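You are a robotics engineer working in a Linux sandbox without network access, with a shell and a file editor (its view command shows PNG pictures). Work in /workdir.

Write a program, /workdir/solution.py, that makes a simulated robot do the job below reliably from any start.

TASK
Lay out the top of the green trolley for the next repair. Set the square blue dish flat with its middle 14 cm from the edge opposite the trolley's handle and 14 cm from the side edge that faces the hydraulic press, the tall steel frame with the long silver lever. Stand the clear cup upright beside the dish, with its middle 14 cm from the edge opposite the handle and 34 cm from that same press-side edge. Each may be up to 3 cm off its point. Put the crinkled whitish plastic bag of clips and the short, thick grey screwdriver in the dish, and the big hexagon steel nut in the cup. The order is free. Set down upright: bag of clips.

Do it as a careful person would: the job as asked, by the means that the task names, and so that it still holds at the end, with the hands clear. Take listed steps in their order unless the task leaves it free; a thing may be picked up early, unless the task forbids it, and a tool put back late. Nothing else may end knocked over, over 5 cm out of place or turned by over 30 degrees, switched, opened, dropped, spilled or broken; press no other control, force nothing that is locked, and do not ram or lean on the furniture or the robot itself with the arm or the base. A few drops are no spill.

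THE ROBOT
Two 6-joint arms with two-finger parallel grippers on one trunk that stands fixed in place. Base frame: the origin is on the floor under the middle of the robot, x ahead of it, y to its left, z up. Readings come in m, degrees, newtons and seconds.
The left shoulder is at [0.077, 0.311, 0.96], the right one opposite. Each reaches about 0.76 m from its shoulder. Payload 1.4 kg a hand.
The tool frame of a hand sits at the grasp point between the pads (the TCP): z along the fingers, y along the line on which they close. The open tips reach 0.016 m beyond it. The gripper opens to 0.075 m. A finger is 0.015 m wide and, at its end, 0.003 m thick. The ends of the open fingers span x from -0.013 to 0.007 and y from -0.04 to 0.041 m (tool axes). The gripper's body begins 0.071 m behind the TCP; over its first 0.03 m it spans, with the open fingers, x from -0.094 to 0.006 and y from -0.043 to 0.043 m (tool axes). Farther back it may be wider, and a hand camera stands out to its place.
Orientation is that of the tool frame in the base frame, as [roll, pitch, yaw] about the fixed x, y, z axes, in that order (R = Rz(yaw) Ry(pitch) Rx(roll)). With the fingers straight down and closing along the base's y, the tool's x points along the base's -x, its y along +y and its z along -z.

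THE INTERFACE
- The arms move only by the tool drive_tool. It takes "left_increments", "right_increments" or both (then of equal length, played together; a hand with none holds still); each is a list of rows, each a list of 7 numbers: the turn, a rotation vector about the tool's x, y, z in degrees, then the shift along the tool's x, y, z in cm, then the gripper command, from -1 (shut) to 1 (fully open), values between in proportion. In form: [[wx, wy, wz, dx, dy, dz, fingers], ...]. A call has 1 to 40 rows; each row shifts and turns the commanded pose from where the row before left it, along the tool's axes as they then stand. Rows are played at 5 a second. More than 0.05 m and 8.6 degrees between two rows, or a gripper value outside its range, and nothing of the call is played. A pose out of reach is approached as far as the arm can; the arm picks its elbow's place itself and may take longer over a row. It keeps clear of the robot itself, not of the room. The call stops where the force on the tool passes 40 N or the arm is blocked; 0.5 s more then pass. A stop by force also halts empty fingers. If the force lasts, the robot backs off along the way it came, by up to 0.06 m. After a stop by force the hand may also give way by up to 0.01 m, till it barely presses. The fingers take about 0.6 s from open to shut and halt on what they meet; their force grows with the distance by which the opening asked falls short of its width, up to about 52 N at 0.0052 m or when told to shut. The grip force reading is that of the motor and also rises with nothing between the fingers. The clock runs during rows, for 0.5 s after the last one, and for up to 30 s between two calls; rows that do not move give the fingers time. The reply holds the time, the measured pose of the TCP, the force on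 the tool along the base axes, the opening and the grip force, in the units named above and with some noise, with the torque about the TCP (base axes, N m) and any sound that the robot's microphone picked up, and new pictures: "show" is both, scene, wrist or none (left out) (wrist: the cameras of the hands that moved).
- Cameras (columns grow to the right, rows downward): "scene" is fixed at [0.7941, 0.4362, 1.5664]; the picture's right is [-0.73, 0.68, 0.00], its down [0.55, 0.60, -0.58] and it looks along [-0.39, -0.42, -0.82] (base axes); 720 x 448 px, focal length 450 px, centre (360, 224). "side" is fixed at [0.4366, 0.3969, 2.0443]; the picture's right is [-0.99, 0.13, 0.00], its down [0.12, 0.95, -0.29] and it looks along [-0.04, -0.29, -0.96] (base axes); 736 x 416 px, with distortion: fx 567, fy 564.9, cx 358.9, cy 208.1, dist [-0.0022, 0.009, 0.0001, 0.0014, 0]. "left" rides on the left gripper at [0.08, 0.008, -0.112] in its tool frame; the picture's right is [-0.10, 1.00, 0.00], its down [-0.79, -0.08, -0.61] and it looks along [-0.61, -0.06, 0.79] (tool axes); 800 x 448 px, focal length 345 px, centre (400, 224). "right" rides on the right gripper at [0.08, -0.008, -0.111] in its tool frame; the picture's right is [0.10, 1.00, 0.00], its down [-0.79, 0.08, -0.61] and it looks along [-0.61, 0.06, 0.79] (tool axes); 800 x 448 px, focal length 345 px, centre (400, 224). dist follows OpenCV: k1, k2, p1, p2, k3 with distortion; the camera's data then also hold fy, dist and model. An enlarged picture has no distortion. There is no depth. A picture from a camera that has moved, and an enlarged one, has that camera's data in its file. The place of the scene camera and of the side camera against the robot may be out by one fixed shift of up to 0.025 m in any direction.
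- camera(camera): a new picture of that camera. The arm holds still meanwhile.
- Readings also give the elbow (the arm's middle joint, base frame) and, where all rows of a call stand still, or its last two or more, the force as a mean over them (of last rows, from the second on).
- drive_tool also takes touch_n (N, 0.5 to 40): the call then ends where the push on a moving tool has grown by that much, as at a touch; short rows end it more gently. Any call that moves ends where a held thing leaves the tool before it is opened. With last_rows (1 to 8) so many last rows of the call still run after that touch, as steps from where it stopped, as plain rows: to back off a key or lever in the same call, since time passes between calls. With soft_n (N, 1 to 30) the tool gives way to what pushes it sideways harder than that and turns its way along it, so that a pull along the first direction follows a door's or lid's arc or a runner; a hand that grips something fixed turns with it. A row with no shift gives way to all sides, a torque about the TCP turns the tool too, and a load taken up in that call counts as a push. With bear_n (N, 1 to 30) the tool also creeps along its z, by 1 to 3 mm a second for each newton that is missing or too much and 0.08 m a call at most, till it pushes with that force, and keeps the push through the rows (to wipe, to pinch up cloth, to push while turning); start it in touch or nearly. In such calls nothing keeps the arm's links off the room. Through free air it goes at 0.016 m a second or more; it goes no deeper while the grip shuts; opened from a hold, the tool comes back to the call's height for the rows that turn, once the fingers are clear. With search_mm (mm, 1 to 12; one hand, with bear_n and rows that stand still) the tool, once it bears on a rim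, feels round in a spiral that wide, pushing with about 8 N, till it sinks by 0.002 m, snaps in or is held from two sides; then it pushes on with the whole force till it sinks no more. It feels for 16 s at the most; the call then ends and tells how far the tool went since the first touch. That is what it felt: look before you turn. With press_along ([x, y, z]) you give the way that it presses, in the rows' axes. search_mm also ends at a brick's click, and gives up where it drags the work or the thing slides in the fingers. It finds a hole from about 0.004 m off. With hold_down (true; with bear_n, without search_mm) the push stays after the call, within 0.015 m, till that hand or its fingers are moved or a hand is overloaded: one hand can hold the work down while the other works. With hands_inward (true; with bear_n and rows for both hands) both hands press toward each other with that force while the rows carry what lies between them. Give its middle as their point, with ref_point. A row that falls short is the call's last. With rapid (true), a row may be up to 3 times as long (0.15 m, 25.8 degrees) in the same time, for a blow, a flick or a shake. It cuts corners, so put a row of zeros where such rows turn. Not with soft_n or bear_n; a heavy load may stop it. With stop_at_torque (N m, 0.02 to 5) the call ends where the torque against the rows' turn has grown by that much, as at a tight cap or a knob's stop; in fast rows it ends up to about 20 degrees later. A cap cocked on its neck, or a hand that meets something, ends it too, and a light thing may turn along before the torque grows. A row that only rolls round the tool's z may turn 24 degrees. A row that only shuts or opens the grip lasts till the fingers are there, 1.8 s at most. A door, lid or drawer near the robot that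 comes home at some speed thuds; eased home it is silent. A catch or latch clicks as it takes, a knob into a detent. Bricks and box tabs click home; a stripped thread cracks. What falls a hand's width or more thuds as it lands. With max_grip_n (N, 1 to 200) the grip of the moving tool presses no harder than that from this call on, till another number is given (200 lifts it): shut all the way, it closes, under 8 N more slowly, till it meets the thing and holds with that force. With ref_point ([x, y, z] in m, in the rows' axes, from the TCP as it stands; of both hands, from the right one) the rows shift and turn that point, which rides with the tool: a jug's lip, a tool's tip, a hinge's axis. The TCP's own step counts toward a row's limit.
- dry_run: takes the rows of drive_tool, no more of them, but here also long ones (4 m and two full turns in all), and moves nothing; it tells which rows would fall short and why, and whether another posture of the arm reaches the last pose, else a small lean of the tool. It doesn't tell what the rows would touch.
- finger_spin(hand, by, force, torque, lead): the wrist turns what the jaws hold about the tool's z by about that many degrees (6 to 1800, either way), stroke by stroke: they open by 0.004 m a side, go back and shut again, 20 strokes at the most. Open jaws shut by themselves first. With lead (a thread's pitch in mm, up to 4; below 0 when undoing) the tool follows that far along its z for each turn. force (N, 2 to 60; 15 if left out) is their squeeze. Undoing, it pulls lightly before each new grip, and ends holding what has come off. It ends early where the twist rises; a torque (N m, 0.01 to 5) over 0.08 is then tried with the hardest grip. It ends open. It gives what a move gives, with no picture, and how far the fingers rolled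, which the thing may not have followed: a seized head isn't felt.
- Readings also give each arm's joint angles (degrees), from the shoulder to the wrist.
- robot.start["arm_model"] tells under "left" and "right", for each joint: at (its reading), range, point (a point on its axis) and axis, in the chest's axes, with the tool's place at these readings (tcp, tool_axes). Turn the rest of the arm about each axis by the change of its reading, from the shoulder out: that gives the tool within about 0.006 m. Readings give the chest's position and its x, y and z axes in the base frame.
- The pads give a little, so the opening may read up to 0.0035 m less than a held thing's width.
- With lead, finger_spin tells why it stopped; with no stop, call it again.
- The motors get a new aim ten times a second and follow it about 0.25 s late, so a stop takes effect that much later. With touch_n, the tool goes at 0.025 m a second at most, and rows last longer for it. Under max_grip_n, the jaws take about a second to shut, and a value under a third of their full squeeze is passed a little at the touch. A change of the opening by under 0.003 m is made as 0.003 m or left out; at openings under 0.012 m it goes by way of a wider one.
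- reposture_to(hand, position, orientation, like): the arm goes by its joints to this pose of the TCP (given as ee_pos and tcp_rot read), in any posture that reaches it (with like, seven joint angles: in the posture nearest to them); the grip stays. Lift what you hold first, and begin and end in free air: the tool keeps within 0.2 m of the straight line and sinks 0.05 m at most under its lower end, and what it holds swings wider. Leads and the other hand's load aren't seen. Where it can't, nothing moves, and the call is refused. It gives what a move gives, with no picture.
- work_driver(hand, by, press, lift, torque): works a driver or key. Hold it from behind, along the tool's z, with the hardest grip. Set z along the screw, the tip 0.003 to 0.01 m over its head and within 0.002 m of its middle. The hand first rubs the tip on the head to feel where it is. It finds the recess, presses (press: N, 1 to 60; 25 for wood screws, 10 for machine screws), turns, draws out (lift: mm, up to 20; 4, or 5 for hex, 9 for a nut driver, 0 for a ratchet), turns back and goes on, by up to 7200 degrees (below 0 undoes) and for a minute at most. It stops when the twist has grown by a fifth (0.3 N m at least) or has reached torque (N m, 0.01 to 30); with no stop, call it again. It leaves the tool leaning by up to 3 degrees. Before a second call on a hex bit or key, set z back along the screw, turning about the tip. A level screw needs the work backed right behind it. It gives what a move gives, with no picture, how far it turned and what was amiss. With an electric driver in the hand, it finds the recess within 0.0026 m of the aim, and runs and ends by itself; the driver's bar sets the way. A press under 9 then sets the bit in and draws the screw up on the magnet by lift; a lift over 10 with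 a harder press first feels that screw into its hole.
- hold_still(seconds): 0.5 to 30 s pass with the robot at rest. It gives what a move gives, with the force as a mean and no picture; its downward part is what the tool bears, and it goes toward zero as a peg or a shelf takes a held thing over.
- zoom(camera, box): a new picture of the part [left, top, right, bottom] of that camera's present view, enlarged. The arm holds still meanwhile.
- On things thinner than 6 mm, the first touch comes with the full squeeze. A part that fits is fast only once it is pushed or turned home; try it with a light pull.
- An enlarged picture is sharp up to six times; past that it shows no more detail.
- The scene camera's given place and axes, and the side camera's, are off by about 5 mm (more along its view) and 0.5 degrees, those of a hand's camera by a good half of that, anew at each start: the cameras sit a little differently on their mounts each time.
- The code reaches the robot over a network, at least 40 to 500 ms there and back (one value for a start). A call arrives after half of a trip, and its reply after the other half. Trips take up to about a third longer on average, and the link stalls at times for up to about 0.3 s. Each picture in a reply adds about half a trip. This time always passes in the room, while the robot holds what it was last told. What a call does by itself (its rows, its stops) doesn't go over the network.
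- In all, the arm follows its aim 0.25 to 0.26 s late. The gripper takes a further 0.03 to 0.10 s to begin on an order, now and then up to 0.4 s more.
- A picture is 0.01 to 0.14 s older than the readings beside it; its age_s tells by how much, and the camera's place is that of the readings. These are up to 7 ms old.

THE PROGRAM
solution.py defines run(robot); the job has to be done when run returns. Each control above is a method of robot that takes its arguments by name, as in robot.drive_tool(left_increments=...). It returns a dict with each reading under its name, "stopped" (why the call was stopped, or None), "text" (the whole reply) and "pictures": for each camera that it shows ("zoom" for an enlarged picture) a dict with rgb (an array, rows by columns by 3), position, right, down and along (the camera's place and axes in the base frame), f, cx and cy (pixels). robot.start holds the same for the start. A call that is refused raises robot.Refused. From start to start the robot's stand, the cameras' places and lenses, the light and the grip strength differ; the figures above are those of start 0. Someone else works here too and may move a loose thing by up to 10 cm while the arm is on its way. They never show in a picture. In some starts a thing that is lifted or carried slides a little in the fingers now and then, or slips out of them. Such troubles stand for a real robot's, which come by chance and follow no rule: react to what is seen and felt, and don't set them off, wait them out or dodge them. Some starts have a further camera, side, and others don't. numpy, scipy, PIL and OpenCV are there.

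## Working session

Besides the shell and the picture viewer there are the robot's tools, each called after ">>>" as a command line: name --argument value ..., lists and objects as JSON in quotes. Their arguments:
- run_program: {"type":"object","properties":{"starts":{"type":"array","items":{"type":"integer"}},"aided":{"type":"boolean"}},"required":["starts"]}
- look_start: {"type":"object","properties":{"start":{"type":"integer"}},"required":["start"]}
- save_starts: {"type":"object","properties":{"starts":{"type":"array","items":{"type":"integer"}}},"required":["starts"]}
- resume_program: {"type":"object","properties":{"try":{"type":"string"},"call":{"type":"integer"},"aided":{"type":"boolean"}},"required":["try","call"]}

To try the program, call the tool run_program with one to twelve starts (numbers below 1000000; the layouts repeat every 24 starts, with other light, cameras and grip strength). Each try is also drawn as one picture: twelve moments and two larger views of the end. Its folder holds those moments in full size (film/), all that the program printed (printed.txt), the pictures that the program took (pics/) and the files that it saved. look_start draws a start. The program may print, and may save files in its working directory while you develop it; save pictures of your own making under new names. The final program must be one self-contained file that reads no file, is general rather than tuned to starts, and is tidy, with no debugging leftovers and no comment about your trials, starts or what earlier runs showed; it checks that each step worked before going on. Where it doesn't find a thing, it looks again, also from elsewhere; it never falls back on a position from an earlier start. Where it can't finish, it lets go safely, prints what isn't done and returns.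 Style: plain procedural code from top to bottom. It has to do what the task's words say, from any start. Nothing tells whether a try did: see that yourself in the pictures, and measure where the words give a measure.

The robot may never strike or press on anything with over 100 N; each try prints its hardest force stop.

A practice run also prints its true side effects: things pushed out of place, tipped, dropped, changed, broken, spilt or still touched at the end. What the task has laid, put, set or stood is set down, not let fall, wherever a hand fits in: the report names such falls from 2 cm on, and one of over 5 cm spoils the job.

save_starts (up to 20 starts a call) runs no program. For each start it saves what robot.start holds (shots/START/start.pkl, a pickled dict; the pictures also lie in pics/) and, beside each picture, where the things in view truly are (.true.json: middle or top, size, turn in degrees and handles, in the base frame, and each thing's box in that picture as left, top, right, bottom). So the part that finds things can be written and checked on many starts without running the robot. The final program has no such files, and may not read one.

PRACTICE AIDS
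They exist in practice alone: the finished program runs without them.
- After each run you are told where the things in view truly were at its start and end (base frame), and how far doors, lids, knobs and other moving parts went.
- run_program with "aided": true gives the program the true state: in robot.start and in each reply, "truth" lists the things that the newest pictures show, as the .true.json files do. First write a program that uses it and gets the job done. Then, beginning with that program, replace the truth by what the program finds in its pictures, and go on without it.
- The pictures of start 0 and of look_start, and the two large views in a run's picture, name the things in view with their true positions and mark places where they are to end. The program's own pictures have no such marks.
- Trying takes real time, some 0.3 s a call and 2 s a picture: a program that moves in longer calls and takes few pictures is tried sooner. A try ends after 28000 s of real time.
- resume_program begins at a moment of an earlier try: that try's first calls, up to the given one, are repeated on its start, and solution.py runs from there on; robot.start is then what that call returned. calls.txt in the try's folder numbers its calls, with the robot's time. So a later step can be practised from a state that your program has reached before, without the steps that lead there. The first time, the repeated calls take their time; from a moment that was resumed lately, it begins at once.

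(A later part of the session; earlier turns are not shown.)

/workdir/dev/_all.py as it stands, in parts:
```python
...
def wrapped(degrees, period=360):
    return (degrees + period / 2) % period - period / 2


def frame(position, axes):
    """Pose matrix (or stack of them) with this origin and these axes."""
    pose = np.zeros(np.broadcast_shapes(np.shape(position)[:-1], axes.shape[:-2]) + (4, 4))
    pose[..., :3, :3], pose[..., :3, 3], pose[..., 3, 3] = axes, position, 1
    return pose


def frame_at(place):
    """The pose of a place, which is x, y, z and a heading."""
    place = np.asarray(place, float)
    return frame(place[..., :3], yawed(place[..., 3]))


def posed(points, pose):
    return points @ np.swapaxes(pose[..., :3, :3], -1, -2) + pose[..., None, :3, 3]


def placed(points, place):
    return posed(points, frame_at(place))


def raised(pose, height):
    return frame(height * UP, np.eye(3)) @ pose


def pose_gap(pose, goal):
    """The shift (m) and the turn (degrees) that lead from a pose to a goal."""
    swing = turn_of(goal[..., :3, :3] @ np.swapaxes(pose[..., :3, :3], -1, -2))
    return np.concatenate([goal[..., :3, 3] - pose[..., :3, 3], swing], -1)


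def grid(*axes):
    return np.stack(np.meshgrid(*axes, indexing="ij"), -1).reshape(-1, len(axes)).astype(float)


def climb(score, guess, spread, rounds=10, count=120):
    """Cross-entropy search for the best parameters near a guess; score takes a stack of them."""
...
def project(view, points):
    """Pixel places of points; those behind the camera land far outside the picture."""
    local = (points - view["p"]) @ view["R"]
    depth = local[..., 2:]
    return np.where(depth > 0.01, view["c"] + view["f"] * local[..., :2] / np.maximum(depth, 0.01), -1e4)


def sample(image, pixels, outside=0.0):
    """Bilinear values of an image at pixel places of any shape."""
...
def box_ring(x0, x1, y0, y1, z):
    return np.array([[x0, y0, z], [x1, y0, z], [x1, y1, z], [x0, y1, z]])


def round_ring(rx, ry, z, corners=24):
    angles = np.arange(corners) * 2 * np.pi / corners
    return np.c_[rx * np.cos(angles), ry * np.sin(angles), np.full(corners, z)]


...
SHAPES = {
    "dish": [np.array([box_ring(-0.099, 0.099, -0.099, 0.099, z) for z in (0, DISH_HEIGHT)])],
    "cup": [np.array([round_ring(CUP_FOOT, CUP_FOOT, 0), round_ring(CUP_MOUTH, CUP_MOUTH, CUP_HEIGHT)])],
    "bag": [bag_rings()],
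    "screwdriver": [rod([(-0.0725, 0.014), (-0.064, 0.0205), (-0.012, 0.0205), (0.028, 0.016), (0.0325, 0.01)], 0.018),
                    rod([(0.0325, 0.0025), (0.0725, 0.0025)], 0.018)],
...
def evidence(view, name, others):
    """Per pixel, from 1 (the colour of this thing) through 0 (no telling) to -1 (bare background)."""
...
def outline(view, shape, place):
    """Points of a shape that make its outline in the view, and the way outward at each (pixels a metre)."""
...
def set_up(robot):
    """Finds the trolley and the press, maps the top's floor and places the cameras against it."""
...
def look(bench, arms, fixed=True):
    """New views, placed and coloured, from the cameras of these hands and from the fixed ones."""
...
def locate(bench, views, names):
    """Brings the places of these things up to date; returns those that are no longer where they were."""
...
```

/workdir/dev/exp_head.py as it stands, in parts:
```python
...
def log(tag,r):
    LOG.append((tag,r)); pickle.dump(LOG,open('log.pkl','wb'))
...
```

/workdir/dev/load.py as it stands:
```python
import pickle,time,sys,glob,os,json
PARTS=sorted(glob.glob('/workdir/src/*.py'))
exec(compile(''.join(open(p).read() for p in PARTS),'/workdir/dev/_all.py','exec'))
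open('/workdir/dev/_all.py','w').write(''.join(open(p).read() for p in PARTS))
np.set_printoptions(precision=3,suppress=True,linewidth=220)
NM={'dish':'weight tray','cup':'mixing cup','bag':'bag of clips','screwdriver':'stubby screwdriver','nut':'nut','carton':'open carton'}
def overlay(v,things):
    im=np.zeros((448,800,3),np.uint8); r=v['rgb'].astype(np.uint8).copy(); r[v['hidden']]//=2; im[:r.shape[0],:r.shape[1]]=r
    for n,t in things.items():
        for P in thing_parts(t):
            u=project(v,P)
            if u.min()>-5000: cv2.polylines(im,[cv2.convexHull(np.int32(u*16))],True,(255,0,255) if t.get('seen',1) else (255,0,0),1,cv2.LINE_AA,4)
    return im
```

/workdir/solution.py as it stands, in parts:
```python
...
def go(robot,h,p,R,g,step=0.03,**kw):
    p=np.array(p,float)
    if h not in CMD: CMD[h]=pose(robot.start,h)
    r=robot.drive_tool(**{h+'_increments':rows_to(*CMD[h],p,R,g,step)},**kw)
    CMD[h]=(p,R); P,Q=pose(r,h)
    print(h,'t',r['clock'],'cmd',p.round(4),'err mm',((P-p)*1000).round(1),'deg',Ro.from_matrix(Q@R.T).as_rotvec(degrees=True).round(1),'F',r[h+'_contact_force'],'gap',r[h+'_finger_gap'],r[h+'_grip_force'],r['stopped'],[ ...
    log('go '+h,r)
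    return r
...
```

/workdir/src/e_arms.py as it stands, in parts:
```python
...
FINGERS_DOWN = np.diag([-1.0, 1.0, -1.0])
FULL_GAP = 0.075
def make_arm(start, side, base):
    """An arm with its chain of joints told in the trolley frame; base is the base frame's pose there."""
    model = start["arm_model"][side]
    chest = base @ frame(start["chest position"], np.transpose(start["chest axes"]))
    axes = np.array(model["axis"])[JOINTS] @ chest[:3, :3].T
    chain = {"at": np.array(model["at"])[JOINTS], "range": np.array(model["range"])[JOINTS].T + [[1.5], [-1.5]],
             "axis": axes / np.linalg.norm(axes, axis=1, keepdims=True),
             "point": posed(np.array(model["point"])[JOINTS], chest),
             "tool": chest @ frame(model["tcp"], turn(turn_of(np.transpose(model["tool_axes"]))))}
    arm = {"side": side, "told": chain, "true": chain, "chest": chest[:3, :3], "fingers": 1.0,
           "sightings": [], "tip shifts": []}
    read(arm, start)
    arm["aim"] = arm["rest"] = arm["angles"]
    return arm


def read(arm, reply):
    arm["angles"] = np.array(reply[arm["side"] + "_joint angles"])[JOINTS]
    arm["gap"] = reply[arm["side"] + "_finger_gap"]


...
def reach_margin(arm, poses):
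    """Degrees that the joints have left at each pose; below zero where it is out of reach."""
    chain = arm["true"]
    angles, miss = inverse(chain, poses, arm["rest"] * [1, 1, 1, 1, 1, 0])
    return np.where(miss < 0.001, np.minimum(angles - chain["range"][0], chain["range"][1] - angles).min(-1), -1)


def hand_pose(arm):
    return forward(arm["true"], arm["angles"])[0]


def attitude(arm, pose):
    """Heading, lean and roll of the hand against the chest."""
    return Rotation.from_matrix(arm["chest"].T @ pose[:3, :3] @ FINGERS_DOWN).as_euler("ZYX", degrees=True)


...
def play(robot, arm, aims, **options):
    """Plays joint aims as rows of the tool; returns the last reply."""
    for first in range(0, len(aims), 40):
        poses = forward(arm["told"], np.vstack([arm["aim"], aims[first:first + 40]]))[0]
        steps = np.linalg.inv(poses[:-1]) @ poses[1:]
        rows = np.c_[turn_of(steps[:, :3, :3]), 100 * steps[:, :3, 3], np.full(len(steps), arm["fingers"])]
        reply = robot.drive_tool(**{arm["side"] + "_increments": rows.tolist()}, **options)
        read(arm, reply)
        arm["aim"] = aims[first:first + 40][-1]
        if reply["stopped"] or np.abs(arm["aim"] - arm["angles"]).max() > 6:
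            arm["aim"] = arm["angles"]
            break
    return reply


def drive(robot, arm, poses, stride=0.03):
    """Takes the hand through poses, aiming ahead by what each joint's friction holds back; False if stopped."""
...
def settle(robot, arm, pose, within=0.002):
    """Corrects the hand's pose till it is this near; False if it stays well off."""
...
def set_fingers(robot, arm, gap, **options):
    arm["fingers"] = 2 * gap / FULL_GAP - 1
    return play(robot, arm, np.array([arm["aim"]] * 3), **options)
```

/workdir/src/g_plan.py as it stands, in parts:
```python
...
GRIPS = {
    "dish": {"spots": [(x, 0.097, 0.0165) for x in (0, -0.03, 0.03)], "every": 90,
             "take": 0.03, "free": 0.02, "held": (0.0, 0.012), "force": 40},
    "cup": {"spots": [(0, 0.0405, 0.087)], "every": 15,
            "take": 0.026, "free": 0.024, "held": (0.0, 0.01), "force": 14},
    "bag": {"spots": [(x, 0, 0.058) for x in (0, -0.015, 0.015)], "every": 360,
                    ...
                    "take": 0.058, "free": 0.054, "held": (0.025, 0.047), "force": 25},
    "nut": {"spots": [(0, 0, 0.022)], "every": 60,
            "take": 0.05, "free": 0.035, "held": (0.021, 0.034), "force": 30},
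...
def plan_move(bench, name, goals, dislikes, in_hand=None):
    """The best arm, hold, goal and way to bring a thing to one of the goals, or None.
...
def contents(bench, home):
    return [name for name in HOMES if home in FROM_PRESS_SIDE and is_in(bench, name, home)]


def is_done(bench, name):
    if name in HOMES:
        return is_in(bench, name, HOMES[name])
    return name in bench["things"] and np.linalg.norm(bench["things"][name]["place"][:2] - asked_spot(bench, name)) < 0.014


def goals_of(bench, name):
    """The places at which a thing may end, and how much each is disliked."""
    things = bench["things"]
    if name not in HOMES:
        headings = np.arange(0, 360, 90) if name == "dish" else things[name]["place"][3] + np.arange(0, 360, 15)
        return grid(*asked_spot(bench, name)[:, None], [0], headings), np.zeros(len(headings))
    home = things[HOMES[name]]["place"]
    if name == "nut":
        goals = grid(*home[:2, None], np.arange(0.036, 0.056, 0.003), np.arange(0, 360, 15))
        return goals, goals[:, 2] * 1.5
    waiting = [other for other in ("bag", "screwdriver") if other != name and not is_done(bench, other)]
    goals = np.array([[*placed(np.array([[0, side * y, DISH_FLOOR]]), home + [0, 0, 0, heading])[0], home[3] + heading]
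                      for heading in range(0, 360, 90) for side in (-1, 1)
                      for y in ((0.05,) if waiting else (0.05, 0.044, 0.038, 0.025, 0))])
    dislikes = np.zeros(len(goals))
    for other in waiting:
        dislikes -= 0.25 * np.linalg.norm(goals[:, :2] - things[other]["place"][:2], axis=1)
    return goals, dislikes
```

```bash
cd /workdir && python3 - <<'E'
s=open('src/g_plan.py').read()
s=s.replace('''        goals = grid(*home[:2, None], np.arange(0.036, 0.056, 0.003), np.arange(0, 360, 15))
        return goals, goals[:, 2] * 1.5
''','''        return grid(*home[:2, None], [0.05], np.arange(0, 360, 15)), np.zeros(24)
''')
s=s.replace('"nut": {"spots": [(0, 0, 0.022)]','"nut": {"spots": [(0, 0, 0.025)]')
open('src/g_plan.py','w').write(s)
s=open('src/e_arms.py').read()
s=s.replace('''    arm["aim"] = arm["rest"] = arm["angles"]
''','''    arm["aim"] = arm["angles"]
    outward = 1 if side == "left" else -1
    arm["rest"] = chest @ frame([0.25, 0.38 * outward, 0.055], FINGERS_DOWN)
''')
s=s.replace('arm["rest"] * [1, 1, 1, 1, 1, 0]','chain["at"] * [0, 1, 1, 1, 1, 0]')
open('src/e_arms.py','w').write(s)
E
cat > src/h_act.py <<'E'
# ---------------------------------------------------------------- handling

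TRAVEL_HEIGHT = 0.19


def at_height(pose, height):
    return raised(pose, max(0, height - pose[2, 3]))


def park(bench, arm):
    """Takes the empty hand straight up and back to its place beside the work."""
    pose = hand_pose(arm)
    if np.linalg.norm(pose_gap(pose, arm["rest"])[:3]) < 0.04:
        return
    if pose[2, 3] < TRAVEL_HEIGHT:
        drive(bench["robot"], arm, [raised(pose, 0.035)], 0.008)
        drive(bench["robot"], arm, [at_height(pose, TRAVEL_HEIGHT + 0.01)], 0.02)
    arm["fingers"] = 1.0
    drive(bench["robot"], arm, [arm["rest"]])


def take(bench, name, plan):
    """Comes down on a thing, looking again on the way, and shuts the fingers; returns the hold, or None."""
    robot, things, arm, grip = bench["robot"], bench["things"], plan["arm"], GRIPS[name]

    def grasp():
        return frame_at(things[name]["place"]) @ plan["hold"]

    for other in bench["arms"]:
        if other is not arm:
            park(bench, other)
    if not drive(robot, arm, [at_height(grasp(), TRAVEL_HEIGHT)]):
        return None
    if locate(bench, look(bench, [arm]), NAMES) or not things[name]["seen"] or not arm["sightings"]:
        return None
    arm["fingers"] = 2 * grip["take"] / FULL_GAP - 1
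    above = SKINS[things[name]["shape"]][:, 2].max() + things[name]["place"][2] + 0.035
    if not drive(robot, arm, [at_height(grasp(), above)], 0.015) or locate(bench, look(bench, [arm]), NAMES):
        return None
    if not (settle(robot, arm, at_height(grasp(), above - 0.008)) and drive(robot, arm, [grasp()], 0.006)):
        return None
    if locate(bench, look(bench, [arm], fixed=False), [name]) or not settle(robot, arm, grasp()):
        return None
    set_fingers(robot, arm, 0, max_grip_n=grip["force"])
    if not grip["held"][0] <= arm["gap"] <= grip["held"][1]:
        set_fingers(robot, arm, grip["take"])
        return None
    return np.linalg.inv(frame_at(things[name]["place"])) @ hand_pose(arm)


def ride_along(bench, name, arm, hold):
    """Tells a held thing and its contents at the places to which the hand has brought them."""
    things, pose = bench["things"], hand_pose(arm) @ np.linalg.inv(hold)
    old = things[name]["place"]
    swing = wrapped(np.degrees(np.arctan2(pose[1, 0], pose[0, 0])) - old[3])
    change = frame_at([*pose[:3, 3], old[3] + swing]) @ np.linalg.inv(frame_at(old))
    for each in [name] + contents(bench, name):
        place = things[each]["place"]
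        things[each]["place"] = np.r_[posed(place[None, :3], change)[0], place[3] + swing]


def set_down(robot, arm, pose):
    """Lowers the hand to a pose and on till what it holds is borne; False if nothing bears it."""
    for depth in (0.007, 0.013, 0.019, 0.025):
        if not drive(robot, arm, [raised(pose, -depth)], 0.005):
            return True
        if hand_pose(arm)[2, 3] - pose[2, 3] + depth > 0.005:
            return True
    return False


def bring(bench, name, plan, hold):
    """Carries the held thing to its goal, sets it down and lets go."""
    robot, things, arm, grip = bench["robot"], bench["things"], plan["arm"], GRIPS[name]
    way = [pose @ np.linalg.inv(plan["hold"]) @ hold for pose in plan["way"]]
    held = drive(robot, arm, way[:1], 0.008) and drive(robot, arm, way[1:], 0.018)
    ride_along(bench, name, arm, hold)
    moved = locate(bench, look(bench, [arm]), [each for each in NAMES if each not in [name] + contents(bench, name)])
    goal = frame_at(plan["goal"]) @ hold
    if name == "nut":
        goal = frame_at([*things["cup"]["place"][:2], *plan["goal"][2:]]) @ hold
        settle(robot, arm, raised(goal, 0.055))
        drive(robot, arm, [raised(goal, 0.015)], 0.008)
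        settle(robot, arm, raised(goal, 0.012))
        for k in range(0, 22, 3):
            drive(robot, arm, [raised(goal, -k / 1000)], 0.005)
            look(bench, [arm], fixed=False)
        drive(robot, arm, [raised(goal, -0.01)], 0.005)
    else:
        settle(robot, arm, raised(goal, 0.012), 0.003)
        set_down(robot, arm, goal)
    ride_along(bench, name, arm, hold)
    set_fingers(robot, arm, grip["free"])


def run(robot):
    bench = set_up(robot)
    locate(bench, look(bench, bench["arms"]), NAMES)
    for _ in range(9):
        waiting = [name for name in ("dish", "bag", "screwdriver", "cup", "nut") if not is_done(bench, name)]
        for name in waiting:
            plan = plan_move(bench, name, *goals_of(bench, name))
            if plan is not None:
                break
        else:
            break
        hold = take(bench, name, plan)
        if hold is not None:
            bring(bench, name, plan, hold)
        park(bench, plan["arm"])
        locate(bench, look(bench, [plan["arm"]]), NAMES)
        if name == "nut" and hold is not None:
            break
E
cat > dev/tail.py <<'E'


# ================= development logging
import pickle, time, traceback
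np.set_printoptions(precision=3, suppress=True, linewidth=250)
_LOG, _OUT, _B = [], open('trace.txt', 'w'), {}
_NM = {'dish':'weight tray','cup':'mixing cup','bag':'bag of clips','screwdriver':'stubby screwdriver','nut':'nut','carton':'open carton'}
def _say(*a):
    print('[%d]' % (len(_LOG) - 1), *a, file=_OUT, flush=True)
def _truth(r):
    return {n: t for n in _NM for t in r.get('truth', []) if t['name'] == _NM[n] and 'centre' in t}
def _pack(r):
    r = dict(r)
    r['pictures'] = {c: {**p, 'rgb': cv2.imencode('.png', np.asarray(p['rgb']), [cv2.IMWRITE_PNG_COMPRESSION, 1])[1]} for c, p in (r.get('pictures') or {}).items()}
    return r
class _Spy:
    def __init__(s, robot):
        s.robot, s.start, s.Refused = robot, robot.start, robot.Refused
        _LOG.append(('start', {}, _pack(robot.start)))
        for t in robot.start.get('truth', []):
            if t['name'] == 'tool trolley top tray': _B['c0'] = np.array(t['top'])
        _B['truth'] = _truth(robot.start)
    def __getattr__(s, name):
        def call(**k):
            r = getattr(s.robot, name)(**k)
            _LOG.append((name, k, _pack(r)))
            extra = [l for l in r['text'].split('\n') if not l.startswith(('left', 'right', 'chest', 'clock')) and 'times' not in l and l.strip()]
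            if r['stopped'] or extra: _say('  !!', name, r['stopped'], extra)
            if r.get('pictures'):
                for n, t in _truth(r).items():
                    o = _B['truth'].get(n)
                    if o is None or np.abs(np.subtract(o['centre'], t['centre'])).max() > 0.0015 or abs(o['tilt'] - t['tilt']) > 1.5 or abs(o['yaw'] - t['yaw']) > 3:
                        _say('     truth', n, np.array(t['centre']) - _B.get('c0', 0), 'yaw', t['yaw'], 'tilt', t['tilt'], 'foot %.3f' % (t['foot_top_z'][0] - 0.725))
                        _B['truth'][n] = t
            return r
        return call
def _wrap(name, after):
    f = globals()[name]
    def g(*a, **k):
        out = f(*a, **k)
        try: after(out, *a, **k)
        except Exception: _say('log error', traceback.format_exc())
        return out
    globals()[name] = g
def _last():
    return [r for n, k, r in _LOG if 'clock' in r][-1]
def _drive(out, robot, arm, poses, *a, **k):
    p = hand_pose(arm); e = -pose_gap(p, poses[-1]); r = _last(); h = arm['side']
    _say('drive', h[0], 't%.0f' % r['clock'], poses[-1][:3, 3], attitude(arm, poses[-1]).round(), 'err', (e[:3] * 1000).round(1), e[3:].round(1), 'F', r[h + '_contact_force'], 'gap', arm['gap'], '' if out else 'STOPPED')
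def _fingers(out, robot, arm, gap, **k):
    _say('fingers', gap, k, '->', arm['gap'], out[arm['side'] + '_grip_force'], hand_pose(arm)[:3, 3])
def _locate(out, bench, views, names):
    _B['bench'] = bench
    parts = []
    for n in names:
        t = bench['things'].get(n)
        if t is None: parts.append(n + ' NONE'); continue
        tr = _B['truth'].get(n)
        where = ((t['place'][:2] + _B['c0'][:2] - tr['centre'][:2]) * 1000).round().astype(int) if tr and 'c0' in _B else t['place'][:2]
        parts.append('%s%s%s%s' % (t['shape'][:3] + t['shape'][len(n):][:4], '' if t['seen'] else '?', str(where).replace(' ', ',').replace(',,', ',').replace('[,', '['), '/'.join('%d' % (100 * m) for m in t['marks'])))
    _say('locate', len(views), *parts, 'MOVED %s' % out if out else '')
def _plan(out, bench, name, *a, **k):
    if out is None: return _say('PLAN', name, None)
    a = out['arm']; pick = frame_at(bench['things'][name]['place']) @ out['hold']; put = frame_at(out['goal']) @ out['hold']
    _say('PLAN', name, bench['things'][name]['place'], a['side'], 'pick', pick[:3, 3], attitude(a, pick)[:2].round(), 'put', put[:3, 3], attitude(a, put)[:2].round(), 'via', out['way'][1][:3, 3])
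_place_hand_view = place_hand_view
def place_hand_view(bench, arm, view):
    before = hand_pose(arm); out = _place_hand_view(bench, arm, view); e = pose_gap(before, hand_pose(arm))
    _say('  hand view', arm['side'][0], None if out is None else (out['matches'], round(float(out['share']), 2)), (e[:3] * 1000).round(1), e[3:].round(1), len(arm['tip shifts']))
    return out
_wrap('drive', _drive); _wrap('set_fingers', _fingers); _wrap('locate', _locate); _wrap('plan_move', _plan)
_run = run
def run(robot):
    t0 = time.time()
    try:
        _run(_Spy(robot))
    except Exception:
        _say(traceback.format_exc()); print(traceback.format_exc()[-600:])
    pickle.dump(_LOG, open('log.pkl', 'wb'))
    print('calls', len(_LOG), 'real %.0f' % (time.time() - t0))
E
cat > dev/build.sh <<'E'
#!/bin/sh
cd /workdir
if [ "$1" = final ]; then cat src/*.py > solution.py; else cat src/*.py dev/tail.py $1 > solution.py; fi
python3 -m py_compile solution.py && wc -l solution.py
E
chmod +x dev/build.sh; dev/build.sh; python3 dev/t_plan.py 2
```

```text
1236 solution.py
runs/005_start0/log.pkl 4 8.8s 1.0 [-0.25   0.318  0.081  0.5    0.315  0.211] [0, 2]
  dish         left 0.094 pick [-0.012  0.137  0.024] [-90. -10.] put [-0.202  0.127  0.024] [-90. -10.] via [-0.107  0.132  0.036] -90.0 room [0.036 0.016] reach [40. 44.] 1.7s
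  bag          left 0.184 pick [-0.069 -0.136  0.065] [  2. -30.] put [-0.109  0.175  0.068] [  0. -30.] via [-0.169  0.01   0.111] 1.0 room [0.043 0.054] reach [43. 42.] 2.3s
  screwdriver  right 0.068 pick [-0.103 -0.215  0.023] [  4. -20.] put [-0.126  0.075  0.026] [  0. -20.] via [-0.155 -0.073  0.069] 2.0 room [0.009 0.011] reach [52. 45.] 1.5s
  cup          right 0.094 pick [ 0.012 -0.031  0.095] [ 30. -20.] put [-0.128 -0.041  0.095] [ 30. -20.] via [-0.058 -0.036  0.107] 30.0 room [0.118 0.171] reach [36. 60.] 2.0s
  nut          left 0.045 pick [-0.177 -0.137  0.033] [ 34. -20.] put [-0.108 -0.076  0.083] [ 30. -20.] via [-0.143 -0.106  0.178] 32.0 room [ 0.004 -0.004] reach [23. 31.] 1.3s
runs/005_start1/log.pkl 4 8.7s 1.0 [-0.25   0.316  0.081  0.5    0.311  0.22 ] [0, 2]
  dish         left 0.090 pick [-0.012  0.109  0.023] [-90. -30.] put [-0.202  0.1    0.023] [-90. -30.] via [-0.107  0.104  0.035] -90.0 room [0.026 0.016] reach [24. 56.] 1.4s
  bag          right 0.180 pick [-0.085 -0.134  0.064] [ -0. -40.] put [-0.126  0.175  0.067] [  0. -40.] via [-0.185  0.011  0.111] -0.0 room [0.063 0.054] reach [56. 33.] 1.3s
  screwdriver  right 0.069 pick [-0.09  -0.213  0.023] [  4. -20.] put [-0.113  0.075  0.026] [  0. -20.] via [-0.142 -0.072  0.069] 2.0 room [0.011 0.011] reach [67. 37.] 1.1s
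  cup          right 0.093 pick [ 0.02  -0.026  0.094] [ 15. -30.] put [-0.12  -0.036  0.094] [ 15. -30.] via [-0.05  -0.031  0.106] 15.0 room [0.119 0.167] reach [36. 66.] 1.3s
   nut None
```

>>> run_program --starts '[0,2]' --aided true

```text
start 0: the program ran to its end; ended at 135 s after 74 calls; force stops 0; side effects: none; picture: runs/006_start0/film.png
truly, at the start (base frame, m): weight tray middle [0.6, 0.17, 0.737], turned 0.0 degrees; tool trolley top tray top [0.515, 0.035, 0.725], turned 0.0 degrees; bag of clips middle [0.449, -0.101, 0.778], turned 90.0 degrees; weight tray top [0.6, 0.17, 0.728], turned 0.0 degrees; mixing cup middle [0.55, -0.03, 0.775], turned 0.0 degrees; nut middle [0.34, -0.1, 0.738], turned 0.0 degrees; stubby screwdriver middle [0.432, -0.178, 0.743], turned 4.0 degrees; open carton middle [0.645, -0.175, 0.792], turned 2.0 degrees; worn brake pad middle [0.645, -0.179, 0.751], turned 2.0 degrees; hydraulic press pump lever middle [0.656, 0.352, 0.87], turned to -0.0 degrees (shut 0.0, open 20.0)
truly, at the end (base frame, m): weight tray middle [0.407, 0.166, 0.737], turned 0.0 degrees; tool trolley top tray top [0.515, 0.035, 0.725], turned 0.0 degrees; bag of clips middle [0.449, -0.101, 0.778], turned 90.0 degrees; weight tray top [0.407, 0.166, 0.728], turned 0.0 degrees; mixing cup middle [0.55, -0.03, 0.775], turned 0.0 degrees; nut middle [0.34, -0.1, 0.738], turned 0.0 degrees; stubby screwdriver middle [0.432, -0.178, 0.743], turned 4.0 degrees; hydraulic press pump lever middle [0.656, 0.352, 0.87], turned to -0.0 degrees (shut 0.0, open 20.0)
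truly, parts that move: hydraulic press pump lever turns from 0 (shut) to 20 (open) degrees: -0 at the start, -0 to -0 on the way, -0 at the end; hydraulic press release knob turns from 0 (shut) to 90 (open) degrees: 0 at the start, 0 to 0 on the way, 0 at the end
 "solution.py", line 725, in drive
    return not play(robot, arm, np.array(aims))["stopped"]
               ~~~~^^^^^^^^^^^^^^^^^^^^^^^^^^^^
  File "solution.py", line 701, in play
    reply = robot.drive_tool(**{arm["side"] + "_increments": rows.tolist()}, **options)
  File "solution.py", line 1181, in call
    r = getattr(s.robot, name)(**k)
           ~~~~~~~~~~~~^^
Refused: row 18 steps farther than a row can; nothing moved

calls 74 real 288

start 2: the program ran to its end; ended at 71 s after 39 calls; force stops 0; side effects: none; picture: runs/006_start2/film.png
truly, at the start (base frame, m): weight tray middle [0.6, 0.12, 0.737], turned 0.0 degrees; tool trolley top tray top [0.515, -0.015, 0.725], turned 0.0 degrees; bag of clips middle [0.449, -0.151, 0.778], turned 90.0 degrees; weight tray top [0.6, 0.12, 0.728], turned 0.0 degrees; mixing cup middle [0.55, -0.08, 0.775], turned 0.0 degrees; nut middle [0.34, -0.15, 0.738], turned 0.0 degrees; stubby screwdriver middle [0.432, -0.228, 0.743], turned 4.0 degrees; hydraulic press pump lever middle [0.656, 0.302, 0.87], turned to -0.0 degrees (shut 0.0, open 20.0); open carton middle [0.645, -0.225, 0.792], turned 2.0 degrees
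truly, at the end (base frame, m): weight tray middle [0.409, 0.113, 0.737], turned 0.0 degrees; tool trolley top tray top [0.515, -0.015, 0.725], turned 0.0 degrees; bag of clips middle [0.449, -0.151, 0.778], turned 90.0 degrees; weight tray top [0.409, 0.113, 0.728], turned 0.0 degrees; mixing cup middle [0.55, -0.08, 0.775], turned 0.0 degrees; nut middle [0.34, -0.15, 0.738], turned 0.0 degrees; stubby screwdriver middle [0.432, -0.228, 0.743], turned 4.0 degrees; hydraulic press pump lever middle [0.656, 0.302, 0.87], turned to -0.0 degrees (shut 0.0, open 20.0)
truly, parts that move: hydraulic press pump lever turns from 0 (shut) to 20 (open) degrees: -0 at the start, -0 to -0 on the way, -0 at the end; hydraulic press release knob turns from 0 (shut) to 90 (open) degrees: 0 at the start, 0 to 0 on the way, 0 at the end
 "solution.py", line 725, in drive
    return not play(robot, arm, np.array(aims))["stopped"]
               ~~~~^^^^^^^^^^^^^^^^^^^^^^^^^^^^
  File "solution.py", line 701, in play
    reply = robot.drive_tool(**{arm["side"] + "_increments": rows.tolist()}, **options)
  File "solution.py", line 1181, in call
    r = getattr(s.robot, name)(**k)
           ~~~~~~~~~~~~^^
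Refused: row 19 steps farther than a row can; nothing moved

calls 39 real 172
```

```bash
cd /workdir && cut -c1-230 runs/006_start0/trace.txt | head -90; echo; cut -c1-230 runs/006_start2/trace.txt | grep -n "PLAN\|!!\|truth\|fingers"
```

```text
[2]   hand view l (211, 0.97) [-9.  14.5 -4.9] [ 1.2  0.8 -1.8] 0
[2]   hand view r (269, 0.95) [ 4.  -5.5  1. ] [-5.1  1.2  1.2] 1
[3]   hand view l (210, 0.96) [-0.2  0.   0.3] [ 0. -0.  0.] 0
[4]   hand view r (270, 0.95) [-0.1  0.3  0. ] [-0.1 -0.   0.1] 2
[6] locate 4 dis[0,0]16/26/40/63 car[1,1]18/33/35/42 cup[-1,0]86/55/93/114 nut[0,0]0/128/124/126 bag[-3,1]0/60/41/17 scr[1,-1]0/62/68/40 
[6] PLAN dish [ 0.085  0.135  0.    -0.067] left pick [-0.012  0.137  0.024] [-90. -10.] put [-0.202  0.127  0.024] [-90. -10.] via [-0.107  0.132  0.036]
[7] drive r t15 [-0.258 -0.428  0.29 ] [0. 0. 0.] err [-0.3 -0.1 -1.1] [-0.   0.3  0.3] F [-2.0, 2.0, -1.5] gap 0.0749 
[8] drive l t21 [-0.012  0.137  0.19 ] [-90. -10.   0.] err [0.6 0.7 0.5] [ 0.2 -0.2 -0. ] F [-7.0, 2.0, -2.0] gap 0.0749 
[9]   hand view l (206, 0.95) [-3.8 -5.8  3.3] [ 1.2 -0.1  0.1] 1
[11] locate 3 dis[0,0]38/22/62 car[2,0]0/31/48 cup[0,0]78/58/110 nut[0,1]0/125/0 bag[7,14]25/16/5 scr[0,-1]4/70/29 MOVED ['bag']
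[12] drive l t29 [-0.258  0.332  0.29 ] [0. 0. 0.] err [-1.6  0.9  0.4] [ 0.3 -0.2  0.4] F [3.0, 0.5, 1.8] gap 0.0749 
[13]   hand view l (198, 0.94) [-0.6  0.4  2.9] [ 0.3 -0.5 -0.4] 1
[15] locate 3 dis[1,0]32/42/62 car[2,1]16/36/41 cup[0,0]58/98/116 nut[-1,1]126/124/123 bag[-6,10]27/32/19 scr[0,-1]4/69/45 MOVED ['bag']
[15] PLAN dish [ 0.086  0.135  0.    -0.141] left pick [-0.011  0.137  0.024] [-90. -10.] put [-0.202  0.127  0.024] [-90. -10.] via [-0.107  0.132  0.036]
[16] drive l t38 [-0.011  0.137  0.19 ] [-90. -10.   0.] err [-0.6  0.5  1.6] [-0.2 -0.1 -0.2] F [-7.3, 2.2, -1.5] gap 0.0749 
[17]   hand view l (205, 0.96) [ 0.1 -0.7 -1.3] [0.5 0.  0.4] 2
[19] locate 3 dis[0,0]37/21/61 car[2,0]1/32/47 cup[0,0]77/66/104 nut[0,1]0/124/0 bag[6,11]15/28/5 scr[0,-1]2/68/32 
[20] drive l t44 [-0.012  0.137  0.06 ] [-90. -10.   0.] err [0.8 0.4 1.9] [-0.3 -0.3  0. ] F [0.0, -0.5, 1.6] gap 0.0308 
[21]   hand view l (170, 0.97) [ 1.  -2.8 -0.4] [ 0.   0.2 -0.3] 3
[23] locate 3 dis[-1,0]33/17/49 car[1,0]11/31/48 cup[0,-1]4/101/111 nut[0,-1]0/121/42 bag[0,0]-1/43/22 scr[0,-1]0/69/41 MOVED ['bag']
[24] drive l t48 [-0.01   0.134  0.097] [-91. -10.   0.] err [-1.1  0.7 -2.8] [ 0.2  0.3 -0.1] F [0.5, 0.6, -1.4] gap 0.0308 
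[25] drive l t50 [-0.01   0.134  0.2  ] [-91. -10.   0.] err [-0.6  0.2 -4.2] [0.1 0.2 0.1] F [-3.9, 1.5, -2.5] gap 0.0308 
[26] drive l t56 [-0.258  0.332  0.29 ] [0. 0. 0.] err [-1.6  0.4  0.6] [ 0.3 -0.   0.2] F [1.7, -0.3, 2.3] gap 0.0745 
[27]   hand view l (190, 0.94) [-2.1 -0.2  1.2] [ 0.3 -0.3 -0.2] 3
[29] locate 3 dis[1,0]31/41/62 car[2,1]16/36/41 cup[-1,0]56/95/116 nut[0,1]126/124/123 bag[-6,10]26/32/19 scr[0,-1]4/68/44 
[29] PLAN dish [ 0.086  0.135  0.    -0.075] left pick [-0.011  0.136  0.024] [-90. -10.] put [-0.202  0.127  0.024] [-90. -10.] via [-0.107  0.132  0.036]
[30] drive l t65 [-0.011  0.136  0.19 ] [-90. -10.   0.] err [0.4 0.3 2.1] [ 0.1 -0.4  0. ] F [-6.9, 2.3, -0.7] gap 0.0745 
[31]   hand view l (198, 0.97) [ 0.2  0.5 -0.6] [0.2 0.  0.6] 4
[33] locate 3 dis[0,0]36/22/61 car[2,0]1/31/48 cup[-1,0]85/62/98 nut[0,1]0/124/0 bag?[-6,10]26/32/19 scr[0,-1]0/68/32 
[34] drive l t70 [-0.012  0.137  0.06 ] [-90. -10.   0.] err [ 0.1 -0.9  1.9] [-0.  -0.2 -0.4] F [0.3, 0.8, 2.8] gap 0.0301 
[35]   hand view l (173, 0.97) [1.  0.2 0.6] [ 0.1  0.1 -0. ] 5
[37] locate 3 dis[-1,0]33/18/49 car[0,0]12/29/48 cup[0,-1]4/98/109 nut[-1,-2]0/119/20 bag[1,0]-1/43/23 scr[0,-1]0/69/42 MOVED ['nut']
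[38] drive l t75 [-0.011  0.136  0.098] [-91. -10.   0.] err [-1.  -0.6 -1.4] [-0.2  0.3 -0.1] F [-0.8, 0.1, -1.8] gap 0.0301 
[39] drive l t77 [-0.011  0.136  0.2  ] [-91. -10.   0.] err [0.5 0.7 1.2] [ 0.2 -0.2  0.3] F [-8.5, 2.3, -4.0] gap 0.0301 
[40] drive l t82 [-0.258  0.332  0.29 ] [0. 0. 0.] err [-1.   0.4 -0.2] [0.3 0.  0.5] F [4.3, -0.2, 1.7] gap 0.0742 
[41]   hand view l (190, 0.94) [-0.1 -0.6  0.3] [ 0.1 -0.2 -0.5] 5
[43] locate 3 dis[1,0]32/41/62 car[2,1]17/36/41 cup[0,0]54/95/115 nut[0,1]126/125/124 bag[-5,10]26/33/19 scr[0,-1]5/69/45 MOVED ['nut']
[43] PLAN dish [ 0.086  0.135  0.    -0.111] left pick [-0.011  0.136  0.024] [-90. -10.] put [-0.202  0.127  0.024] [-90. -10.] via [-0.107  0.132  0.036]
[44] drive l t92 [-0.011  0.136  0.19 ] [-90. -10.   0.] err [-0.3  0.5  1.9] [ 0.  -0.  -0.1] F [-10.5, 2.9, -3.5] gap 0.0742 
[45]   hand view l (204, 0.96) [-0.3 -0.2 -0.5] [0.2 0.1 0.5] 5
[47] locate 3 dis[0,0]36/23/62 car[2,0]0/31/47 cup[0,0]77/64/105 nut[0,1]0/124/0 bag?[-5,10]26/33/19 scr[1,-1]0/69/33 
[48] drive l t98 [-0.012  0.137  0.06 ] [-90. -10.   0.] err [ 0.  -0.   1.2] [-0.2 -0.3 -0.1] F [1.2, -0.4, 1.5] gap 0.0297 
[49]   hand view l (172, 0.97) [ 0.4 -1.3  0.2] [ 0.   0.  -0.2] 5
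[51] locate 3 dis[-1,0]33/17/49 car[1,0]12/29/48 cup[0,-1]4/101/111 nut[-1,-2]0/119/40 bag[0,1]-1/44/22 scr[0,-1]0/69/42 
[52] drive l t102 [-0.013  0.136  0.052] [-90. -10.   0.] err [-3.   0.6 -4.3] [ 0.2  0.4 -0.1] F [2.7, -0.5, 1.1] gap 0.0297 
[53] drive l t103 [-0.013  0.136  0.052] [-90. -10.   0.] err [ 0.4 -0.   1.3] [0.  0.2 0.2] F [3.0, -0.2, -1.3] gap 0.0297 
[54] drive l t105 [-0.013  0.136  0.024] [-90. -10.   0.] err [0.1 0.5 1.7] [-0.  -0.3 -0. ] F [-0.3, 0.3, 1.6] gap 0.0297 
[55]   hand view l (139, 0.97) [ 0.  -0.4 -0.1] [-0.2  0.   0. ] 5
[55] locate 1 dis[-2,-3]24 
[56] drive l t107 [-0.014  0.134  0.024] [-90. -10.   0.] err [-0.8  1.8 -1.4] [0.2 0.2 0. ] F [-5.6, 2.7, 0.7] gap 0.0297 
[57] drive l t108 [-0.014  0.134  0.024] [-90. -10.   0.] err [-0.  -1.3  0.2] [ 0.   0.  -0.2] F [3.1, 0.1, -0.2] gap 0.0297 
[58] fingers 0 {'max_grip_n': 40} -> 0.0028 51.9 [-0.014  0.133  0.025]
[59] drive l t111 [-0.011  0.135  0.037] [-90. -10.  -0.] err [-4.1  1.5 -7.3] [ 0.1  0.9 -0. ] F [0.0, 0.2, -3.4] gap 0.0028 
[60] drive l t114 [-0.203  0.126  0.037] [-90. -10.  -0.] err [-10.6   3.9  -1.6] [0.1 2.  0.4] F [5.3, -2.4, -5.7] gap 0.0028 
[61]      truth dish [-0.114  0.132  0.02 ] yaw 1.0 tilt 3 foot 0.002
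[61]   hand view l (71, 0.99) [3.  0.  0.3] [ 0.2 -0.1 -0.2] 5
[63] locate 3 car[1,2]7/42/36 cup[0,-1]11/107/117 nut[0,1]0/124/124 bag[6,10]3/31/29 scr[0,-1]0/69/45 
[64] drive l t118 [-0.203  0.126  0.037] [-90. -10.  -0.] err [-4.7  1.7 -0.8] [0.3 0.9 0.1] F [-0.2, 0.8, -4.3] gap 0.0028 
[65] drive l t118 [-0.203  0.126  0.037] [-90. -10.  -0.] err [-1.2  1.   0.3] [ 0.1  0.5 -0.2] F [-1.7, 0.8, -3.3] gap 0.0028 
[66] drive l t120 [-0.203  0.126  0.018] [-90. -10.  -0.] err [-2.8  3.4  5.3] [0.8 0.1 0.2] F [-3.1, 2.6, 10.5] gap 0.0028 
[67] fingers 0.02 {} -> 0.0196 0.1 [-0.202  0.127  0.019]
[68] drive l t123 [-0.202  0.127  0.054] [-90.  -9.   1.] err [ 0.9 -0.2  0.5] [ 0.1 -0.1  0. ] F [-0.5, -0.2, -2.4] gap 0.0196 
[69] drive l t126 [-0.202  0.127  0.2  ] [-90.  -9.   1.] err [-0.8  0.2  1.1] [-0.   0.1 -0.1] F [-1.7, 1.1, -3.1] gap 0.0196 
[70] drive l t131 [-0.258  0.332  0.29 ] [0. 0. 0.] err [-0.6  0.9 -0.5] [-0.1  0.4  0.2] F [-1.0, -1.5, -1.8] gap 0.0749 
[71]      truth dish [-0.108  0.131  0.012] yaw 0.0 tilt 0 foot 0.000
[71]   hand view l (110, 0.89) [ 0.8 -0.3 -1.1] [-0.  -0.1 -0.3] 5
[73] locate 3 dis[0,0]66/33/60 car[2,1]17/36/41 cup[0,0]48/95/115 nut[0,1]127/124/124 bag[-5,10]27/32/20 scr[0,-1]5/68/44 
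[73] PLAN bag [-0.071 -0.126  0.     7.611] left pick [-0.074 -0.126  0.066] [  8. -20.] put [-0.111  0.181  0.069] [  0. -20.] via [-0.172  0.018  0.112]
[73] Traceback (most recent call last):
  File "solution.py", line 1232, in run
    _run(_Spy(robot))
    ~~~~^^^^^^^^^^^^^
  File "solution.py", line 1150, in run
    hold = take(bench, name, plan)
  File "solution.py", line 1075, in take
    if not drive(robot, arm, [at_height(grasp(), TRAVEL_HEIGHT)]):
           ~~~~~^^^^^^^^^^^^^^^^^^^^^^^^^^^^^^^^^^^^^^^^^^^^^^^^^
  File "solution.py", line 1196, in g
    out = f(*a, **k)
  File "solution.py", line 725, in drive
    return not play(robot, arm, np.array(aims))["stopped"]
               ~~~~^^^^^^^^^^^^^^^^^^^^^^^^^^^^
  File "solution.py", line 701, in play
    reply = robot.drive_tool(**{arm["side"] + "_increments": rows.tolist()}, **options)
  File "solution.py", line 1181, in call
    r = getattr(s.robot, name)(**k)
           ~~~~~~~~~~~~^^

6:[6] PLAN dish [ 0.085  0.135  0.    -0.118] left pick [-0.012  0.137  0.024] [-90. -10.] put [-0.202  0.127  0.024] [-90. -10.] via [-0.107  0.132  0.036]
22:[23] fingers 0 {'max_grip_n': 40} -> 0.0029 36.6 [-0.014  0.135  0.025]
25:[26]      truth dish [-0.115  0.131  0.017] yaw 0.0 tilt 3 foot 0.000
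31:[32] fingers 0.02 {} -> 0.0198 0.0 [-0.205  0.13   0.025]
35:[36]      truth dish [-0.106  0.128  0.012] yaw 0.0 tilt 0 foot 0.000
38:[38] PLAN bag [-0.064 -0.134  0.    -0.901] left pick [-0.07  -0.133  0.064] [ -1. -40.] put [-0.112  0.177  0.067] [ -0. -40.] via [-0.17   0.011  0.111]
```

```bash
cd /workdir && cat >> dev/load.py <<'E'
def unpack(r):
    r=dict(r); r['pictures']={c:{**p,'rgb':cv2.imdecode(p['rgb'],1)} for c,p in r['pictures'].items()}
    return r
class Replay:
    """gives back logged replies in order"""
    Refused=RuntimeError
    def __init__(s,run):
        s.L=pickle.load(open(f'/workdir/runs/{run}/log.pkl','rb')); s.start=unpack(s.L[0][2]); s.i=0
    def __getattr__(s,name):
        def call(**k):
            s.i+=1; n,kk,r=s.L[s.i]
            assert n==name,(s.i,n,name)
            return unpack(r)
        return call
def views_of(run,upto=10**9):
    """all looks of a run: (call index, views, truth), re-placed with the present code"""
    rb=Replay(run); b=set_up(rb); L=rb.L; out=[]
    while rb.i+1<len(L) and rb.i<upto:
        n,k,r=L[rb.i+1]
        if n=='drive_tool' and not k.get('show'):
            rb.i+=1
            for a in b['arms']:
                read(a,r); a['aim']=a['angles']
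                if a['side']+'_increments' in k: a['fingers']=k[a['side']+'_increments'][-1][-1]
            continue
        j=rb.i+1; arms=[]
        while j<len(L) and L[j][0]=='drive_tool' and L[j][1].get('show'):
            arms+=[a for a in b['arms'] if a['side']+'_increments' in L[j][1]]; j+=1
        V=look(b,arms,j<len(L) and L[j][0]=='zoom')
        yield rb.i,b,V,L[rb.i][2].get('truth',[])
E
cat > dev/t_bag.py <<'E'
exec(open('dev/load.py').read())
ims=[]
for run in ('006_start0','006_start2'):
  for i,b,V,T in views_of(run,24):
    for v in V:
        c=np.array([-0.066,-0.136,0.052]); u=project(v,c); s=v['f']/np.linalg.norm(v['p']-c)*0.1
        if not(0<u[0]<800 and 0<u[1]<448) or sample(v['hidden'],u[None])[0]>0: continue
        M=np.array([[160/s,0,160-u[0]*160/s],[0,160/s,160-u[1]*160/s]])
        im=cv2.warpAffine(v['rgb'].astype(np.uint8),M,(320,320),flags=cv2.INTER_CUBIC)
        P=project(v,placed(SHAPES['bag'][0].reshape(-1,3),[-0.066,-0.136,0,0]))@M[:,:2].T+M[:,2]
        cv2.polylines(im,[cv2.convexHull(np.int32(P))],True,(255,0,255),1)
        P=project(v,placed(box_ring(-.068,.068,-.0255,.0255,0),[-0.066,-0.136,0,0]))@M[:,:2].T+M[:,2]
        cv2.polylines(im,[np.int32(P)],True,(255,255,0),1)
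        if not any(np.linalg.norm(v['p']-p)<0.01 for p,_ in ims): ims.append((v['p'],im))
ims=[i for _,i in ims]; ims+=[ims[0]*0]*(-len(ims)%5)
cv2.imwrite('dev/t.png',np.vstack([np.hstack(ims[i:i+5]) for i in range(0,len(ims),5)])[...,::-1])
E
python3 dev/t_bag.py
```

```text
(no output)
```

View /workdir/dev/t.png

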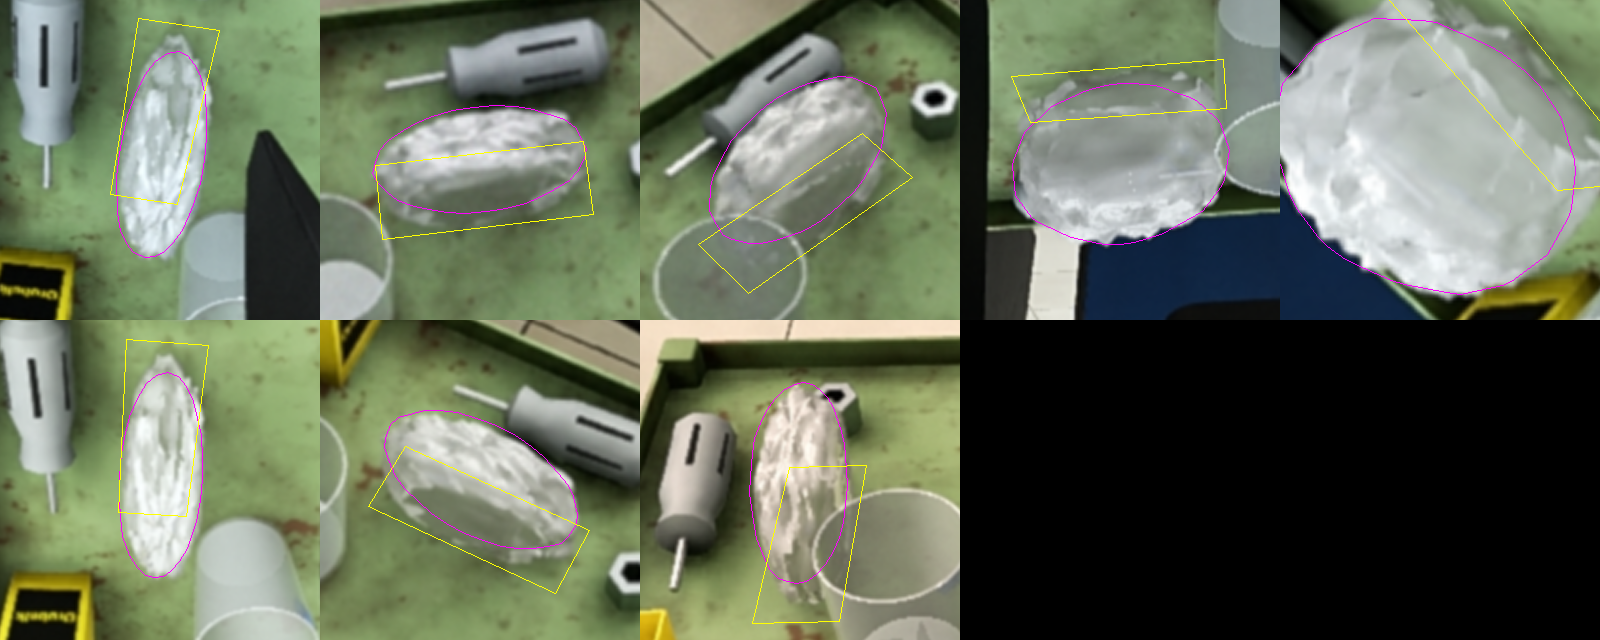

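```bash
cd /workdir && cat > dev/t_bag2.py <<'E'
exec(open('dev/load.py').read())
TR={'dish':[0.085,0.135,0,0],'cup':[0.035,-0.065,0,0],'screwdriver':[-0.083,-0.213,0,4],'nut':[-0.175,-0.135,0,30],'carton':[0.13,-0.21,0,2]}
others={n:{'shape':n,'place':np.array(p,float)} for n,p in TR.items()}
VS=[]
for run in ('006_start0','006_start2'):
  for i,b,V,T in views_of(run,24):
    for v in V:
        if not any(np.linalg.norm(v['p']-w['p'])<0.01 for w,_ in VS): VS.append((v,evidence(v,'bag',others)))
class Fake:
    def __init__(s,L): s.start=L[0][1]; s.L=L
    def zoom(s,camera,box): return s.L[1 if camera=='scene' else 2][1]
    def drive_tool(s,**k): return s.start
for f in sorted(glob.glob('runs/005*/log.pkl'))[1:]:
    b=set_up(Fake(pickle.load(open(f,'rb'))))
    VS+=[(v,evidence(v,'bag',others)) for v in look(b,b['arms'][1:])]
Z=np.array([0,0.02,0.045,0.07,0.088,0.1])
def shape(t): return [np.array([round_ring(a,b,z) for a,b,z in zip(t[:6],t[6:12],np.r_[Z[:5],t[12]])])]
def one(t):
    SHAPES['bag']=shape(t); place=np.array([-0.066+t[13],-0.136+t[14],0,t[15]*1000]); m=[]
    for v,im in VS:
        p,o=outline(v,'bag',place)
        if len(p):
            u=project(v,placed(p,place)); m.append(np.mean([sample(im,u-r*o)-sample(im,u+r*o) for r in (0.0015,0.003)])/2)
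    return np.array(m)
t0=np.array([0.06,0.066,0.067,0.056,0.042,0.02,0.02,0.024,0.025,0.022,0.016,0.008,0.1,0,0,0])
print(one(t0).round(2))
best,val=climb(lambda T:np.array([one(t).mean() for t in T]),t0,[0.003]*13+[0.001]*3,16,48)
print((best*1000).round(1),val,one(best).round(2))
E
python3 dev/t_bag2.py
```

```text
[0.16 0.43 0.31 0.26 0.26 0.24 0.06 0.1  0.5  0.32 0.41 0.   0.54 0.32 0.34 0.45 0.31 0.32 0.51 0.41 0.36 0.39 0.24 0.18 0.46 0.2  0.32 0.44 0.28 0.31 0.4  0.24 0.2 ]
[ 61.   67.2  68.1  64.   51.7  20.4  21.6  26.1  27.   25.6  20.4  13.2 101.6  -0.2   1.9   1.6] 0.5454987 [0.32 0.74 0.7  0.3  0.3  0.44 0.06 0.17 0.79 0.65 0.48 0.   0.82 0.58 0.62 0.77 0.67 0.69 0.83 0.72 0.48 0.74 0.64 0.52 0.67 0.31 0.66 0.77 0.63 0.49 0.62 0.35 0.49]
```

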